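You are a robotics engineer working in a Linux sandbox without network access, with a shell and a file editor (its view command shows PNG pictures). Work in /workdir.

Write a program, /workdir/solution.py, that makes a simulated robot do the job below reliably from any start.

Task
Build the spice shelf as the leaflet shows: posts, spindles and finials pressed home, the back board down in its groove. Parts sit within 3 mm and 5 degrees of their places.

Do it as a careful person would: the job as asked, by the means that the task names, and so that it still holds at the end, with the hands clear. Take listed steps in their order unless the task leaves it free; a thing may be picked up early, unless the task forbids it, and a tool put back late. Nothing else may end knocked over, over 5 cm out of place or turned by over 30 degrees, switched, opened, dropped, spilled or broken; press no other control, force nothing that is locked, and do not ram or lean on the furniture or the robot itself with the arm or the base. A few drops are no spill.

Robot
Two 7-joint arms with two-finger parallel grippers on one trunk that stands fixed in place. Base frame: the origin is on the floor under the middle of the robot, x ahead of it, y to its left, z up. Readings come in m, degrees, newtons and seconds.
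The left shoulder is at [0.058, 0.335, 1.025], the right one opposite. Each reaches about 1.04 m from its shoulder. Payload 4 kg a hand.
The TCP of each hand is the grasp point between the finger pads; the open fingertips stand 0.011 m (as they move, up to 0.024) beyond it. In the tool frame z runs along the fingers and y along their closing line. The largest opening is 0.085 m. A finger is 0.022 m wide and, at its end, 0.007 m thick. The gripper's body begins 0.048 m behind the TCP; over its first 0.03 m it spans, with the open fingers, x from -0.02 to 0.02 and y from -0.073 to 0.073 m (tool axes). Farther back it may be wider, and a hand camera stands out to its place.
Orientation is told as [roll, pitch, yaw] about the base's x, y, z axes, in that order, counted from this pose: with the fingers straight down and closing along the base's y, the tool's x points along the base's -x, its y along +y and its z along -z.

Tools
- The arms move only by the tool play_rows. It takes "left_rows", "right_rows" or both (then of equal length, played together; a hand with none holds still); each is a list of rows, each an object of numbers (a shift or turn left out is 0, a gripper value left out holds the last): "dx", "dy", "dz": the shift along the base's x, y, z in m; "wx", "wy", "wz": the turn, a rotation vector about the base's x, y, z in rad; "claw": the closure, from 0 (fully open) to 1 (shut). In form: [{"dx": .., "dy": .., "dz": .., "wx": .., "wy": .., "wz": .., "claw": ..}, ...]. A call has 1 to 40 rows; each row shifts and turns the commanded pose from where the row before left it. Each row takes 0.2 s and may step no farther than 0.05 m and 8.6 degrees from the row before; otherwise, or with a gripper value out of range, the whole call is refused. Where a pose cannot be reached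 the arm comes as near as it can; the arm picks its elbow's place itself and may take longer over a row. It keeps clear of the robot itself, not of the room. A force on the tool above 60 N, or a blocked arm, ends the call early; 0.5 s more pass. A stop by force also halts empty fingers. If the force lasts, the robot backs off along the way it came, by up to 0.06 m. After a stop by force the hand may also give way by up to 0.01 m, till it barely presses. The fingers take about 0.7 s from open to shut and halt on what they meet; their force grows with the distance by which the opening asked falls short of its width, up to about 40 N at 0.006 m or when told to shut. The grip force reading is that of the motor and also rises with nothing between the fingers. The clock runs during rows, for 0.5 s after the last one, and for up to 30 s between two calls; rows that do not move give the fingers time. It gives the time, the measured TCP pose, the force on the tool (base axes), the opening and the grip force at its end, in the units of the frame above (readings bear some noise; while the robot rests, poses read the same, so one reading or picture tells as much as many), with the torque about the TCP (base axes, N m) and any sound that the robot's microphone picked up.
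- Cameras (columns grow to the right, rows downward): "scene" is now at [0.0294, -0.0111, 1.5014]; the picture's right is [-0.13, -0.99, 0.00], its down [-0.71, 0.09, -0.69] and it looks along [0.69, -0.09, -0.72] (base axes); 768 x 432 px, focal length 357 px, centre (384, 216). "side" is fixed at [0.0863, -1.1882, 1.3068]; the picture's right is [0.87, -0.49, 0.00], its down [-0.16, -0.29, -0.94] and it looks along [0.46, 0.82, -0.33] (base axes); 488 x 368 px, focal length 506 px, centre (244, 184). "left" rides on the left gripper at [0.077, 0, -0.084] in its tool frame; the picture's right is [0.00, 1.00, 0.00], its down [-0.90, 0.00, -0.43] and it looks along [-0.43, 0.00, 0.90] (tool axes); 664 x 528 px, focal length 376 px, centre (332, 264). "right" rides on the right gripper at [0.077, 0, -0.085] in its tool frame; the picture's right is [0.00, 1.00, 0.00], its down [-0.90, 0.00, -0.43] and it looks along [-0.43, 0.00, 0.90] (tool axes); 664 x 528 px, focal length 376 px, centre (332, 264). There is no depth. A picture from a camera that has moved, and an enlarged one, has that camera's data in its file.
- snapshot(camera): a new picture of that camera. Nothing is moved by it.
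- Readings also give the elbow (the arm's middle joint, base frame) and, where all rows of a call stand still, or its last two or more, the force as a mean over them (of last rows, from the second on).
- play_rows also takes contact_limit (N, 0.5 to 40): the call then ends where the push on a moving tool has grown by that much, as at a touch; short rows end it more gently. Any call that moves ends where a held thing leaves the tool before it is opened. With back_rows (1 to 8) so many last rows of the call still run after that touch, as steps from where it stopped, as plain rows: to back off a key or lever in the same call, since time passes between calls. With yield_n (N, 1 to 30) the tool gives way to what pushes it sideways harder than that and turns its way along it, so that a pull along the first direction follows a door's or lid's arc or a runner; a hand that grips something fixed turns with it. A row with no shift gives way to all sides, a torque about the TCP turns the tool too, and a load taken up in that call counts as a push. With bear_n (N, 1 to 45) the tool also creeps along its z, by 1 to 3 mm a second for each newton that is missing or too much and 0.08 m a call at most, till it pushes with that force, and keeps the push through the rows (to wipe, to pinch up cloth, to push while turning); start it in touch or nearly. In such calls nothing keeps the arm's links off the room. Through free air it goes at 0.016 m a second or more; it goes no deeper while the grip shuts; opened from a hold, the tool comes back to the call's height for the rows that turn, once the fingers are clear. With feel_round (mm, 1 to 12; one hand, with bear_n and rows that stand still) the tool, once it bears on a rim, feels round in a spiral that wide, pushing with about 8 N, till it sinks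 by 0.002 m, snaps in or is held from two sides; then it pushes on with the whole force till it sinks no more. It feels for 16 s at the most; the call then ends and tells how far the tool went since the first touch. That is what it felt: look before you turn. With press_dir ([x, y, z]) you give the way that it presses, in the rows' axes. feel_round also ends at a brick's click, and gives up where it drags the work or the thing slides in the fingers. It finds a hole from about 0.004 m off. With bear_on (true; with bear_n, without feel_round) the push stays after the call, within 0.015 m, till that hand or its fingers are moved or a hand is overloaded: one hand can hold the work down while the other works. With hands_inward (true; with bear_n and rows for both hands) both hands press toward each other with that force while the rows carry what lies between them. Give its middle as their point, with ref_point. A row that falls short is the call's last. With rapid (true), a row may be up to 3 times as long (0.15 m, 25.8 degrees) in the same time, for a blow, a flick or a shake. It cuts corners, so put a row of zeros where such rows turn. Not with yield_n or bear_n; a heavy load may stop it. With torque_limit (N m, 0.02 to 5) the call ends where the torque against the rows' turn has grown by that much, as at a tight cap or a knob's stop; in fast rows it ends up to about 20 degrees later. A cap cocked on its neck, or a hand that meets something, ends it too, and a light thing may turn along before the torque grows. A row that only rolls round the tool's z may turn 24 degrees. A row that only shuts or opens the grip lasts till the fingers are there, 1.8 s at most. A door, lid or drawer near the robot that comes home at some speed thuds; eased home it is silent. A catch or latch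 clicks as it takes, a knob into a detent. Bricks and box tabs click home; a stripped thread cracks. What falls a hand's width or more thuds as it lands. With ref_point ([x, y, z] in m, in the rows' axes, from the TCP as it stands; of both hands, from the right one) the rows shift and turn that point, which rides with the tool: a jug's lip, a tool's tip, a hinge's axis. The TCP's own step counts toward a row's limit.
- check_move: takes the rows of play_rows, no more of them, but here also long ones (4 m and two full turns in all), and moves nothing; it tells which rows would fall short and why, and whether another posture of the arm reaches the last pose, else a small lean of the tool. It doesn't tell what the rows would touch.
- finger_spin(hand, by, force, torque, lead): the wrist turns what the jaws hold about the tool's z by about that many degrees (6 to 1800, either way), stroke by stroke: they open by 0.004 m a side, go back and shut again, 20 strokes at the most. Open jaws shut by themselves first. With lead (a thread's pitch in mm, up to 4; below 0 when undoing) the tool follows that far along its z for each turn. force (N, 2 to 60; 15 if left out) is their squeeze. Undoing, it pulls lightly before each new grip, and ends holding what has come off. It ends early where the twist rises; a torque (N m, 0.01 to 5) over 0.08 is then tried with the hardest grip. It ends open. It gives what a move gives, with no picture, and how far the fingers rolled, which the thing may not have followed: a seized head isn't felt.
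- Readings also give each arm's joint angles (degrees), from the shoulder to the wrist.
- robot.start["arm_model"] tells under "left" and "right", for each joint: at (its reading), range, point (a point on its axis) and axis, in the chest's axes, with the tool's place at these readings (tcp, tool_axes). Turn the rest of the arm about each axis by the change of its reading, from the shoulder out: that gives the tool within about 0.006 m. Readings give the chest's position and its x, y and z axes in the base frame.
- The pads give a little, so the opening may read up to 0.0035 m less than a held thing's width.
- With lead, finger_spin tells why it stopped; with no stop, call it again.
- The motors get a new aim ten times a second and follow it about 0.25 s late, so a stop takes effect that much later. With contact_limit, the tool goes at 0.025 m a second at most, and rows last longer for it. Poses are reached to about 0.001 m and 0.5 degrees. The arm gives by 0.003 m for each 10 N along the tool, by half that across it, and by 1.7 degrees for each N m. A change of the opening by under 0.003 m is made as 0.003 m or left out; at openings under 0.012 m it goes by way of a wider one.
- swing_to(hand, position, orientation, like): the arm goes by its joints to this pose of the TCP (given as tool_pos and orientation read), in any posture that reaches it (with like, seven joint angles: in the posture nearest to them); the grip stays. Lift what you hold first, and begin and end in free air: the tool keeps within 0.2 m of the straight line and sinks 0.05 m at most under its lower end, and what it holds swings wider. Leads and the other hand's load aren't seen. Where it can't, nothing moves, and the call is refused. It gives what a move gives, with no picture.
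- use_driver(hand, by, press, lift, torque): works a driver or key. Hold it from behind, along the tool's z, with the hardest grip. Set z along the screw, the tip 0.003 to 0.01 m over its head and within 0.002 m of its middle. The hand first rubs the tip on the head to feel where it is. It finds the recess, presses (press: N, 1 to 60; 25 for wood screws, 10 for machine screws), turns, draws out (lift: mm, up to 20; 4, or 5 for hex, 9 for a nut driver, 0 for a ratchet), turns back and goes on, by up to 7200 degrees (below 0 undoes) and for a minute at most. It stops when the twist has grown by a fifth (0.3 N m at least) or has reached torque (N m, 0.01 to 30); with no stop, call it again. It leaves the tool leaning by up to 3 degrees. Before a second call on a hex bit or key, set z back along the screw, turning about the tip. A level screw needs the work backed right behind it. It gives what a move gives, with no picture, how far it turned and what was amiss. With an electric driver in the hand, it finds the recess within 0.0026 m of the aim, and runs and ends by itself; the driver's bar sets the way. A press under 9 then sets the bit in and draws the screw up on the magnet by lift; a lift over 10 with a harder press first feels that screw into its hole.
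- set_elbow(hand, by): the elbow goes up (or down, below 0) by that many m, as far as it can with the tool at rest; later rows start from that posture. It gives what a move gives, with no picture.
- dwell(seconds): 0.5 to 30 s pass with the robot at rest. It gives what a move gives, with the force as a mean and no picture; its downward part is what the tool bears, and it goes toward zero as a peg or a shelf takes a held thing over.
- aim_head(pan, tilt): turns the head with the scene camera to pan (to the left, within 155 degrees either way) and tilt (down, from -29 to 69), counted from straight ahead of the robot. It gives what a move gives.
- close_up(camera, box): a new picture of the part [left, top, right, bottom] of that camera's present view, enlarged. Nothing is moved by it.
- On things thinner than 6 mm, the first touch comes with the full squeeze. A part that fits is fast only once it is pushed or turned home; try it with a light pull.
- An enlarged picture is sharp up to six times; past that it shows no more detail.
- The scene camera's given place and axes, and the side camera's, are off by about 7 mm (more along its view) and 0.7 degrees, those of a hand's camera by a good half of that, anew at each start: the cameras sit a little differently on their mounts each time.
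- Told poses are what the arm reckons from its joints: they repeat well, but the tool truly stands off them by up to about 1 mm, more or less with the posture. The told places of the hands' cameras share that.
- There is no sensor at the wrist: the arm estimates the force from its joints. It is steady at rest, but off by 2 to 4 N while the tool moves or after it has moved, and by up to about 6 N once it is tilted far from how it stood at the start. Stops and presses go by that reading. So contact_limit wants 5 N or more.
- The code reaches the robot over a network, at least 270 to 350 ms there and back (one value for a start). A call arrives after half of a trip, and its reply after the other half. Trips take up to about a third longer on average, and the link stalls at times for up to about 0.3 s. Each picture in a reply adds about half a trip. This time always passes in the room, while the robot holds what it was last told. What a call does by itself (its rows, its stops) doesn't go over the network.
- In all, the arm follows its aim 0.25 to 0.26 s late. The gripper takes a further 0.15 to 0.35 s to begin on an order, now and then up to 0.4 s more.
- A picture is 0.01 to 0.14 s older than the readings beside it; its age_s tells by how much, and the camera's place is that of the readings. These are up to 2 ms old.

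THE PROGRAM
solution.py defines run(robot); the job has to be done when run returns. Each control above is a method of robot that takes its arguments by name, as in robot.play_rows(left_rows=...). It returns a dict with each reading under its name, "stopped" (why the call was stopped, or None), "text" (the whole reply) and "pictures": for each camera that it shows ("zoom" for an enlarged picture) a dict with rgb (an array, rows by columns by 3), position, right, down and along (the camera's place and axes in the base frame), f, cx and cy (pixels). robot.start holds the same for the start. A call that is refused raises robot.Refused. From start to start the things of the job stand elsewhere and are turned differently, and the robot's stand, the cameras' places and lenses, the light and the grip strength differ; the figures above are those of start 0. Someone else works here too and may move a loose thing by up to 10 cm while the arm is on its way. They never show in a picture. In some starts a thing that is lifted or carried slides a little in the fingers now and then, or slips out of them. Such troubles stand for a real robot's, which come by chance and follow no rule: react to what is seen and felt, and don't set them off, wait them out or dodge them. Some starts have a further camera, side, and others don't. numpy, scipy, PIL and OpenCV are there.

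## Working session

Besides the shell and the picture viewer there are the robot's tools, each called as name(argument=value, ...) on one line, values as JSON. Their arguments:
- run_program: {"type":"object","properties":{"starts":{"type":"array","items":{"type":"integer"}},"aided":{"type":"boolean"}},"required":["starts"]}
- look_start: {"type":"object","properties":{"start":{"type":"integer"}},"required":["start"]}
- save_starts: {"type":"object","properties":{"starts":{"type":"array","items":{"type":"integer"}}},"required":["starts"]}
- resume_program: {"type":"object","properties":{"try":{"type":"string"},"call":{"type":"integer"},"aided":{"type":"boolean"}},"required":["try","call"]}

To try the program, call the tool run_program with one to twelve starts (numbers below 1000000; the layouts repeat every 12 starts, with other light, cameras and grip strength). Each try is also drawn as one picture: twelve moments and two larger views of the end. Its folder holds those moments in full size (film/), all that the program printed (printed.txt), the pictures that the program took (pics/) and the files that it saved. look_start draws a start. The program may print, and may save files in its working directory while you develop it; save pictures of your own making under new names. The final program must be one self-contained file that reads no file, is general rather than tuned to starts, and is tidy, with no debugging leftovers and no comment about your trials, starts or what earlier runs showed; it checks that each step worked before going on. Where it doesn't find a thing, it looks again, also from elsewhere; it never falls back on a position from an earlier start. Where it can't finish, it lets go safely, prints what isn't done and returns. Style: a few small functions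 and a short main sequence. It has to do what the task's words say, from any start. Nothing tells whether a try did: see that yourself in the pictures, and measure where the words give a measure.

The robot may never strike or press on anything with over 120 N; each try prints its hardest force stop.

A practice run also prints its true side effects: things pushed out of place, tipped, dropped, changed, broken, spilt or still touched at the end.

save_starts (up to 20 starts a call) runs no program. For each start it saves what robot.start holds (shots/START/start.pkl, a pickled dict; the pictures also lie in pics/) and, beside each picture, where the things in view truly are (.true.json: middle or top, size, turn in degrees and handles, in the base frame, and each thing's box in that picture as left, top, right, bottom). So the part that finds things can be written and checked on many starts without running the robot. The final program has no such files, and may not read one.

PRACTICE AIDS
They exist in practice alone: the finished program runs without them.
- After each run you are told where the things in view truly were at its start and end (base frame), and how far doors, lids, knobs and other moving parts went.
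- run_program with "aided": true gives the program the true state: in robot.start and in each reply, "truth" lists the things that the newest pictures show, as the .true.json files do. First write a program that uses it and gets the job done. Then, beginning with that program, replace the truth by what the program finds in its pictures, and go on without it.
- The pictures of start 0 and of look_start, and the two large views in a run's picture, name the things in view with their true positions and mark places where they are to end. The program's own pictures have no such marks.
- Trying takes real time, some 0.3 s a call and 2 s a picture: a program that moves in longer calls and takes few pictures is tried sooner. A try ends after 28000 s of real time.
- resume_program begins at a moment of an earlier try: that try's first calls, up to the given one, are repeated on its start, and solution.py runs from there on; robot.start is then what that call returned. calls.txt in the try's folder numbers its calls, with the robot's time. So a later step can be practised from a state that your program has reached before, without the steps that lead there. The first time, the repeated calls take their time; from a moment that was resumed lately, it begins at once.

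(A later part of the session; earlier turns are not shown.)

```bash
cd /workdir && ls && cat src/a_base.py src/b_kit.py
```

```text
__pycache__
build.sh
cal1.py
cal2.py
chk.py
exp1.py
exp2.py
exp3.py
exp4.py
handm.py
last.sh
lib0.py
meas.py
meas2.py
mont.py
pics
runs
shots
solution.py
src
start0
t_loc.py
"""Builds the spice shelf of the leaflet: posts, spindles, rail, finials and back board.

Everything is reckoned in the kit's frame: the origin is the middle of the shelf board's top,
x points from the rail toward the back board, y along the shelf to the left and z up (metres).
"""
import itertools

import cv2
import numpy as np
from scipy.ndimage import gaussian_filter1d
from scipy.optimize import least_squares
from scipy.spatial.transform import Rotation

X, Y, Z = np.eye(3)

# ---------------------------------------------------------------- the kit's dimensions

TRAY, TABLE = -0.018, -0.030
HOLE_Y = np.array([-0.162, -0.12, -0.08, -0.04, 0.0, 0.04, 0.08, 0.12, 0.162])
HOLES = np.array([[-0.038, y, 0.0] for y in HOLE_Y])
HOLE_RADII = np.where(abs(HOLE_Y) > 0.15, 0.005, 0.0032)


# ---------------------------------------------------------------- geometry

def unit(v):
    return v / np.linalg.norm(v, axis=-1, keepdims=True)


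def turn(rotvec):
    return Rotation.from_rotvec(rotvec).as_matrix()


def rotvec(R):
    return Rotation.from_matrix(R).as_rotvec()


def frame(R=np.eye(3), p=(0, 0, 0)):
    T = np.eye(4)
    T[:3, :3], T[:3, 3] = R, p
    return T


def inverse(T):
    return frame(T[:3, :3].T, -T[:3, :3].T @ T[:3, 3])


def apply(T, points):
    return np.asarray(points) @ T[:3, :3].T + T[:3, 3]


def shifted(T, by):
    return frame(T[:3, :3], T[:3, 3] + by)


def heading(degrees):
    return np.array([np.cos(np.radians(degrees)), np.sin(np.radians(degrees)), 0.0])


def leaning(azimuth, tilt, roll=0.0):
    """Tool axes with the fingers leaning toward azimuth; at roll 0 the camera is on top."""
    a, t, r = np.radians([azimuth, tilt, roll])
    return turn(a * Z) @ turn(-t * Y) @ np.diag([1.0, -1, -1]) @ turn(r * Z)


class View:
    """A picture with its camera's pose (right, down, along, position)."""

    def __init__(self, picture, correct=lambda T: T):
        axes = np.stack([picture["right"], picture["down"], picture["along"]], 1)
        self.told = frame(Rotation.from_matrix(axes).as_matrix(), picture["position"])
        self.pose = correct(self.told)
        self.f, self.centre = picture["f"], np.array([picture["cx"], picture["cy"]])
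        self.rgb = np.asarray(picture["rgb"], np.float32)
        self.size = np.array(self.rgb.shape[1::-1])

    @property
    def eye(self):
        return self.pose[:3, 3]

    def project(self, points, pose=None):
        q = apply(inverse(self.pose if pose is None else pose), points)
        return self.centre + self.f * q[..., :2] / np.maximum(q[..., 2:], 1e-3)

    def shows(self, points, border=3):
        uv = self.project(points)
        return ((uv > border) & (uv < self.size - border)).all(-1)

    def sample(self, uv, image=None):
        uv = np.asarray(uv, np.float32) - 0.5
        return cv2.remap(self.rgb if image is None else image, uv[..., 0], uv[..., 1],
                         cv2.INTER_LINEAR, borderMode=cv2.BORDER_REPLICATE)


def grid(low, high, z, step):
    xs, ys = (np.arange(a, b, step) for a, b in zip(low, high))
    return np.stack(np.broadcast_arrays(xs[:, None], ys[None], z), -1)


def tints(rgb):
    """Brightness, redness and yellowness on a log scale: light and colour cast only shift them."""
    r, g, b = np.moveaxis(np.log(rgb + 6.0), -1, 0)
    return np.stack([(r + g) / 2, r - g, g - b], -1).astype(np.float32)


# ---------------------------------------------------------------- finding the kit

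def kit_template(points):
    """Redness and yellowness of the kit at points of its plane, seen from the robot's side."""
    x, y = points[..., 0], abs(points[..., 1])
    tint = np.zeros(x.shape + (2,), np.float32)
    tint[(abs(x + 0.015) < 0.143) & (y < 0.412)] = 0.21, 0.29
    tint[(abs(x + 0.007) < 0.062) & (y < 0.18)] = 0.31, 0.23
    tint[(abs(x + 0.11) < 0.014) & (y < 0.176)] = 0.31, 0.23
    tint[(x > 0.095) & (x < 0.19 - 1.2 * y ** 2) & (y < 0.17)] = -0.05, 0.33
    return tint


def match_kit(view, height):
    """The kit's pose that fits a head picture (base frame) best, and how well it fits."""
    step, best = 0.005, (-1.0, None)
    floor = grid((-0.4, -1.4), (1.5, 1.4), height, step)
    seen = view.sample(view.project(floor), tints(view.rgb))[..., 1:].copy()
    seen[~view.shows(floor)] = 0
    around = grid((-0.52, -0.52), (0.52, 0.52), 0, step)
    for yaw in np.radians(np.arange(-90, 91, 3)):
        points = around @ turn(yaw * Z)
        mask = ((abs(points[..., 0]) < 0.2) & (abs(points[..., 1]) < 0.47)).astype(np.float32)
        model = kit_template(points)
        model = (model - model[mask > 0].mean(0)) * mask[..., None]
        sums = [cv2.matchTemplate(c, mask, cv2.TM_CCORR)
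                for c in (seen[..., 0], seen[..., 1], (seen ** 2).sum(-1))]
        spread = sums[2] - (sums[0] ** 2 + sums[1] ** 2) / mask.sum()
        score = cv2.matchTemplate(seen, model, cv2.TM_CCORR) / np.sqrt(
            (model ** 2).sum() * np.maximum(spread, 0.005 * mask.sum()))
        i, j = np.unravel_index(score.argmax(), score.shape)
        if score[i, j] > best[0]:
            best = score[i, j], frame(turn(yaw * Z), floor[i, j] + (0.52, 0.52, 0))
    return best


def find_rim(view, centre, radius, search):
    """The middle of the dark round hole nearest to centre, in its plane; None if it is hidden."""
    step = radius / 12
    points = centre + grid(*np.outer([-1, 1], [search + 1.6 * radius] * 2), 0, step)
    if not view.shows(centre, border=12):
        return None
    red = np.ascontiguousarray(view.rgb[..., 0])
    apart = np.hypot(*np.mgrid[-18:19, -18:19]) / 12
    inner, outer = (apart < 1) & (apart > 0.4), (apart > 1) & (apart < 1.5)
    kernel = (outer / outer.sum() - inner / inner.sum()).astype(np.float32)
    contrast = cv2.matchTemplate(np.log(view.sample(view.project(points), red) + 8), kernel, cv2.TM_CCORR)
    i, j = np.unravel_index(contrast.argmax(), contrast.shape)
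    if contrast[i, j] < 0.2:
        return None
    centre = points[i + 18, j + 18]
    rays = np.array([heading(a) for a in range(0, 360, 8)])
    basis = np.c_[rays[:, :2], np.ones(len(rays))]
    radii = radius + np.linspace(-0.0013, 0.0013, 53)
    for _ in range(2):
        lines = view.sample(view.project(centre + rays[:, None] * radii[:, None]), red)
        rise = np.maximum(gaussian_filter1d(lines, 2, order=1), 0) ** 4 + 1e-9
        edge = rise @ radii / rise.sum(1)
        fit = least_squares(lambda c: basis @ c - edge * 1e3, [0, 0, radius * 1e3], loss="cauchy", f_scale=0.1)
        centre = centre + np.r_[fit.x[:2], 0] / 1e3
    round_enough = np.percentile(abs(fit.fun), 80) < 0.2 and abs(fit.x[2] / 1e3 - radius) < 0.0007
    return centre if round_enough else None


def find_holes(view, holes=HOLES, radii=HOLE_RADII, search=0.004):
    """Pairs of (where a hole is in the model, where the picture shows it)."""
    found = [(hole, find_rim(view, hole, radius, search)) for hole, radius in zip(holes, radii)]
    return [pair for pair in found if pair[1] is not None]


def match_holes(view):
    """The shift and turn that lay the model's two rows of holes onto those in a hand picture."""
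    red = np.log(view.rgb[..., 0] + 8)
    radius = view.f * 0.003 / view.eye[2]
    spots = cv2.GaussianBlur(red, (0, 0), 1.6 * radius) - cv2.GaussianBlur(red, (0, 0), 0.7 * radius)
    spots = cv2.dilate(np.clip(spots, 0, 0.25), np.ones((5, 5), np.uint8))
    holes = np.r_[HOLES, HOLES + (-0.072, 0, 0.006)]
    best = -1.0, None
    for yaw, height in itertools.product(np.radians(np.arange(-4, 4.1, 0.5)), np.arange(-0.03, 0.031, 0.005)):
        shifts = grid((-0.06, -0.036), (0.06, 0.036), height, 0.002).reshape(-1, 1, 3)
        points = holes @ turn(yaw * Z).T + shifts
        score = (view.sample(view.project(points), spots) * view.shows(points)).sum(1)
        if score.max() > best[0]:
            best = score.max(), frame(turn(yaw * Z), shifts[score.argmax(), 0])
    return best[1]
```

```bash
cd /workdir && cat src/d_arm.py src/dev.py exp3.py exp4.py build.sh
```

```text
# ---------------------------------------------------------------- one arm

UPPER_ARM, FOREARM, WRIST_TO_TCP = 0.4208, 0.3143, 0.3095
OPEN = 0.085
CAMERA = frame(np.array([[0, -0.9029, -0.43], [1, 0, 0], [0, -0.43, 0.9029]]), (0.077, 0, -0.0845))
TOOL_DOWN = np.diag([-1.0, 1, -1])


def wrapped(angle):
    return (angle + np.pi) % (2 * np.pi) - np.pi


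class Arm:
    """Moves one arm and takes its pictures, all in the kit's frame."""

    def __init__(self, robot, side):
        self.robot, self.side = robot, side
        self.sign = 1 if side == "left" else -1
        self.reading = robot.start
        self.kit = np.eye(4)
        self.mount = np.eye(4)
        self.sightings = []
        self.base_shoulder = np.add(robot.start["chest position"], robot.start["arm_model"][side]["point"][1])
        self.base_aim = self.base_pose

    def read(self, name):
        return np.array(self.reading[f"{self.side}_{name}"])

    @property
    def base_pose(self):
        R = Rotation.from_euler("xyz", self.read("orientation"), degrees=True).as_matrix()
        return frame(R @ TOOL_DOWN, self.read("tool_pos"))

    @property
    def pose(self):
        return inverse(self.kit) @ self.base_pose

    @property
    def aim(self):
        """Where the tool would be with no load on it."""
        return inverse(self.kit) @ self.base_aim

    @property
    def shoulder(self):
        return apply(inverse(self.kit), self.base_shoulder)

    @property
    def force(self):
        return self.read("ft_force") @ self.kit[:3, :3]

    @property
    def width(self):
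        return float(self.read("grip_width"))

    def strain(self, poses):
        """How awkward each pose is for the arm; infinite where it is out of reach."""
        x, z = poses[..., :3, 0], poses[..., :3, 2]
        reach = poses[..., :3, 3] - WRIST_TO_TCP * z - self.shoulder
        far = np.linalg.norm(reach, axis=-1)
        ahead = reach / far[..., None]
        across = unit(np.cross(Z, ahead))
        bend = np.clip((far ** 2 + FOREARM ** 2 - UPPER_ARM ** 2) / (2 * far * FOREARM), -1, 1)[..., None]
        forearm = ahead * bend - np.cross(ahead, across) * np.sqrt(1 - bend ** 2)
        pitch = (forearm * z).sum(-1)
        neutral = -across + ((across * z).sum(-1) / (1.001 + pitch))[..., None] * (forearm + z)
        roll = abs(np.degrees(np.arctan2((x * neutral).sum(-1), (poses[..., :3, 1] * neutral).sum(-1))))
        cost = (np.maximum(far - 0.69, 0) / 0.03) ** 2 + (np.maximum(0.42 - far, 0) / 0.1) ** 2 + (roll / 130) ** 4
        return np.where((far < 0.727) & (far > 0.3) & (pitch > -0.25) & (roll < 150), cost, np.inf)

    def roll_of(self, T):
        """The tool's lean and its turn from the camera pointing away from the shoulder."""
        axis = np.cross(-Z, T[:3, 2])
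        lean = axis * np.arccos(np.clip(-T[2, 2], -1, 1)) / max(np.linalg.norm(axis), 1e-9)
        camera, out = turn(-lean) @ T[:3, 0], T[:3, 3] - self.shoulder
        return lean, wrapped(np.arctan2(camera[1], camera[0]) - np.arctan2(out[1], out[0]))

    def line(self, start, end, speed=0.15):
        """Poses 0.2 s apart from start to end; the wrist never rolls past its stop."""
        (lean0, roll0), (lean1, roll1) = self.roll_of(start), self.roll_of(end)
        if np.linalg.norm(rotvec(start[:3, :3].T @ end[:3, :3])) < 0.6:
            roll1 = roll0 + wrapped(roll1 - roll0)
        shift = end[:3, 3] - start[:3, 3]
        outs = [T[:3, 3] - self.shoulder for T in (start, end)]
        yaw0, yaw1 = (np.arctan2(out[1], out[0]) for out in outs)
        yaw0, yaw1 = yaw0 + roll0, yaw0 + wrapped(yaw1 - yaw0) + roll1
        angle = np.linalg.norm(lean1 - lean0) + abs(yaw1 - yaw0)
        steps = int(np.ceil(max(np.linalg.norm(shift) / (0.2 * speed), angle / 0.13, 1e-6)))
        return [frame(turn(lean0 + s * (lean1 - lean0)) @ leaning(np.degrees(yaw0 + s * (yaw1 - yaw0)), 0),
                      start[:3, 3] + s * shift) for s in np.arange(1, steps + 1) / steps]

    def rows(self, poses):
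        path = [self.base_aim] + [self.kit @ T for T in poses]
        steps = (np.r_[b[:3, 3] - a[:3, 3], rotvec(b[:3, :3] @ a[:3, :3].T)] for a, b in zip(path, path[1:]))
        return [dict(zip(("dx", "dy", "dz", "wx", "wy", "wz"), map(float, step))) for step in steps]

    def play(self, poses, loaded=False, **options):
        """Follows the poses; False if the robot stopped on the way. Unless the tool ends loaded,
        the next move is reckoned from where it came to rest."""
        for first in range(0, len(poses), 40):
            part = poses[first:first + 40]
            self.reading = self.robot.play_rows(**{f"{self.side}_rows": self.rows(part)}, **options)
            self.base_aim = self.kit @ part[-1]
            if self.reading["stopped"]:
                break
        if self.reading["stopped"] or not loaded:
            self.base_aim = self.base_pose
        return not self.reading["stopped"]

    def move(self, *targets, speed=0.15, **options):
        poses = [self.aim]
        for target in targets:
            poses += self.line(poses[-1], target, speed)
        return self.play(poses[1:] + poses[-1:] * 2, **options)

    def grip(self, width):
        rows = [{"claw": float(np.clip(1 - width / OPEN, 0, 1))}]
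        self.reading = self.robot.play_rows(**{f"{self.side}_rows": rows})

    def swing(self, target):
        """Goes to a pose in free air by the joints, and ends with the elbow up."""
        T = self.kit @ target
        out = T[:3, 3] - self.base_shoulder
        like = [-self.sign * float(np.degrees(np.arctan2(out[1], out[0]))), 20, 0, 85, 0, 75, 0]
        angles = Rotation.from_matrix(T[:3, :3] @ TOOL_DOWN).as_euler("xyz", degrees=True)
        self.reading = self.robot.swing_to(hand=self.side, position=T[:3, 3].tolist(),
                                           orientation=angles.tolist(), like=like)
        self.base_aim = self.base_pose

    def camera_pose(self, told):
        """The hand camera's pose, from the tool's place and the camera's finer told axes."""
        R = told[:3, :3]
        return frame(R, self.read("tool_pos") + R @ CAMERA[:3, :3].T @ CAMERA[:3, 3])

    def look(self, at=None, zoom=3.0):
        """A picture of the hand camera, enlarged round a point if one is given."""
        if at is None:
            picture = self.robot.snapshot(camera=self.side)["pictures"][self.side]
        else:
            lens = self.robot.start["pictures"][self.side]
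            q = apply(inverse(self.pose @ CAMERA @ self.mount), at)
            size = np.array(lens["rgb"].shape[1::-1])
            half = size / (2 * zoom)
            middle = np.clip((lens["cx"], lens["cy"]) + lens["f"] * q[:2] / q[2], half, size - half)
            box = np.r_[middle - half, middle + half].tolist()
            picture = self.robot.close_up(camera=self.side, box=box)["pictures"]["zoom"]
        view = View(picture)
        view.told = self.camera_pose(view.told)
        view.pose = inverse(self.kit) @ view.told @ self.mount
        return view

    def calibrate(self, view):
        """Adds a picture's holes, and fits the kit's pose and the camera's mount to all so far."""
        found = find_holes(view)
        if len(found) < 3:
            return False
        model, seen = np.array(found).transpose(1, 0, 2)
        self.sightings.append((view, model, view.project(seen)))

        def poses(v):
            return self.kit @ frame(turn(v[3] * Z), v[:3]), frame(turn(v[7:]), v[4:7])

        def misses(v):
            kit, mount = poses(v)
            pixels = [w.project(m, inverse(kit) @ w.told @ mount) - uv for w, m, uv in self.sightings]
            return np.r_[np.concatenate(pixels).ravel() / 0.4, v[4:7] / 0.003, v[7:] / 0.005]

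        fit = least_squares(misses, np.zeros(10), x_scale=1e-3, loss="soft_l1")
        self.kit, self.mount = poses(fit.x)
        self.fit = fit
        return True


import sys, os, pickle, time
np.set_printoptions(precision=4,suppress=True,linewidth=170)
_out=open('log.txt','w') if 'runs' in os.getcwd() else sys.stdout
def print(*a,**k):
    __import__('builtins').print(*a,**k,file=_out,flush=True)
def mm(v): return np.round(np.array(v)*1000,1)
def show(a,tag=''):
    r=a.reading
    extra=[l for l in r['text'].split('\n') if not l.startswith(('left_','right_','chest','head','clock','left joints','right joints'))]
    print(tag,'t',r['clock'],'p',mm(a.pose[:3,3]),'off',mm(a.pose[:3,3]-a.aim[:3,3]),np.degrees(rotvec(a.pose[:3,:3]@a.aim[:3,:3].T)).round(1),'F',a.force.round(1),'w',round(a.width*1000,1),a.read('grasp_force'),'q',a.read('joint angles').round().astype(int),*extra)
def truth(r,*names):
    for t in r.get('truth',[]):
        if any(n in t['name'] for n in names): print('   T',t['name'],t['centre'],t['yaw'],t['tilt'],t['foot_top_z'])
def sight(point,R,distance):
    T=frame(R)@CAMERA
    return frame(R,point-T[:3,3]-T[:3,2]*distance)
def setup(robot,side,kit):
    a=Arm(robot,side);a.kit=kit
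    out=-a.shoulder;az=np.degrees(np.arctan2(out[1],out[0]))
    p=a.shoulder+heading(az+25*a.sign)*.38;p[2]=.28
    a.park=frame(leaning(az+25*a.sign,0),p)
    a.swing(a.park);show(a,'park')
    return a
def calib(a):
    P=np.array([-.05,a.sign*.02,0]);out=P-a.shoulder;az=np.degrees(np.arctan2(out[1],out[0]))
    a.move(sight(P,leaning(az,22),.27));v=a.look()
    a.kit=a.kit@match_holes(v);v.pose=inverse(a.kit)@v.told
    print(a.calibrate(v),len(a.sightings[-1][1]),a.kit[:3,3])
    for roll in (80,-80,0):
        P=np.array([-.038,a.sign*.07,0])
        a.move(sight(P,leaning(az,15,roll),.2 if roll else .17));show(a,'cal')
        print(a.calibrate(a.look()),len(a.sightings[-1][1]),a.kit[:3,3],np.degrees(rotvec(a.kit[:3,:3])),mm(a.mount[:3,3]),np.degrees(rotvec(a.mount[:3,:3])),np.sqrt(np.mean(a.fit.fun**2))*.4)
def run(robot):
    sc,kit=match_kit(View(robot.start['pictures']['scene']),.77)
    r=setup(robot,'right',kit);a=setup(robot,'left',kit)
    calib(a)
    pickle.dump((a.kit,a.mount),open('left.pkl','wb'))
    views=[]
    for n,(sy,hy,tilt,dx) in enumerate(((.232,.12,0,0),(.278,.08,15,0),(.324,.04,20,.002))):
        S=np.array([-.04,sy,0]);H=np.array([-.038+dx,hy,0])
        az=lambda P:np.degrees(np.arctan2(*(P-a.shoulder)[1::-1]))
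        R=leaning(az(S),tilt);G=frame(R,S+Z*.046)
        a.move(shifted(G,Z*.05));a.grip(.03);views.append(('pre',a.pose,a.look(S+Z*.03)))
        a.move(G,speed=.05);show(a,'at');views.append(('at',a.pose,a.look(S+Z*.03)))
        a.grip(0);show(a,'shut');views.append(('shut',a.pose,a.look(S+Z*.03)))
        a.move(shifted(G,Z*.003),speed=.02);show(a,'up3')
        a.move(shifted(G,Z*.07),speed=.05);show(a,'up');views.append(('up',a.pose,a.look(S+Z*.09)));truth(robot.snapshot(camera='scene'),'spindle')
        P=frame(leaning(az(H),tilt),H+Z*.052)
        a.move(shifted(P,Z*.07),shifted(P,Z*.014));show(a,'over');views.append(('over',a.pose,a.look(H+Z*.02)))
        for dz in (.011,.008,.005,.002,0,-.002,-.004,-.006,-.008):
            a.move(shifted(P,Z*dz),speed=.01);show(a,'down %s'%dz)
        views.append(('in',a.pose,a.look(H+Z*.02)))
        a.move(shifted(P,Z*0),speed=.01);show(a,'back')
        if n==0:
            a.move(shifted(P,Z*.002),speed=.01);show(a,'pull')
        a.grip(.03);show(a,'open')
        a.move(shifted(P,Z*.06));views.append(('after',a.pose,a.look(H+Z*.02)));truth(robot.snapshot(camera='scene'),'spindle')
    a.move(a.park)
    pickle.dump(views,open('views.pkl','wb')) if False else pickle.dump([(t,p,v.__dict__) for t,p,v in views],open('views.pkl','wb'))
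def run(robot):
    sc,kit=match_kit(View(robot.start['pictures']['scene']),.77)
    l=setup(robot,'left',kit);a=setup(robot,'right',kit)
    calib(a)
    views=[]
    def snap(tag,P=None,k=3):
        views.append((tag,a.pose,a.look(P,k).__dict__))
    def side(P):
        for cam,k in (('side',6),):
            r=robot.snapshot(camera=cam);v=View(r['pictures'][cam],lambda T:inverse(a.kit)@T);c=v.project(P);h=v.size/k/2*2
            robot.close_up(camera=cam,box=np.r_[c-h,c+h].tolist());truth(r,'board')
    a.move(sight(np.array([.11,-.12,0]),leaning(15,25),.23));show(a,'look');snap('block',np.array([.11,-.12,0]),4)
    lam=8;R=turn(-np.radians(lam)*Y)@leaning(90,30)
    G=frame(R,np.array([.11,-.03,.07+.008]));print(a.strain(G),np.linalg.norm(G[:3,3]-.3095*G[:3,2]-a.shoulder))
    a.grip(.03)
    a.move(shifted(G,(-.03,0,.06)),shifted(G,Z*.04));show(a,'above');snap('above');print(mm(a.pose[:3,3]-G[:3,3]))
    a.move(G,speed=.04);show(a,'at');snap('at');side(G[:3,3])
    a.grip(.013);show(a,'loose')
    for k in range(1,6):
        a.move(shifted(G,-X*.003*k),speed=.02,loaded=True);show(a,'pull %d'%k);truth(a.reading,'back')
    side(G[:3,3])
    a.move(shifted(G,-X*.008),speed=.02,loaded=True)
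    a.grip(0);show(a,'shut');side(G[:3,3]);snap('shut')
    up=turn(-np.radians(lam)*Y)@Z
    for k in range(1,9):
        a.move(shifted(G,-X*.008+up*.005*k),speed=.02,loaded=True);show(a,'lift %d'%k);truth(a.reading,'back')
    side(G[:3,3]);snap('lifted');snap('lifted',np.array([.1,.16,.03]),4)
    P=frame(leaning(90,30),np.array([.0375,-.03,.078+.018+.015]));print(a.strain(P))
    a.move(shifted(P,Z*.02),P,speed=.05);show(a,'over');side(P[:3,3]);snap('over');snap('over',np.array([.0375,.16,.01]),4);snap('over',np.array([.0375,-.16,.01]),4)
    pickle.dump((a.kit,a.mount,views),open('views.pkl','wb'))
#!/bin/bash
cd /workdir; cat src/[a-z]_*.py src/dev.py "$@" > solution.py; python3 -m py_compile solution.py
```

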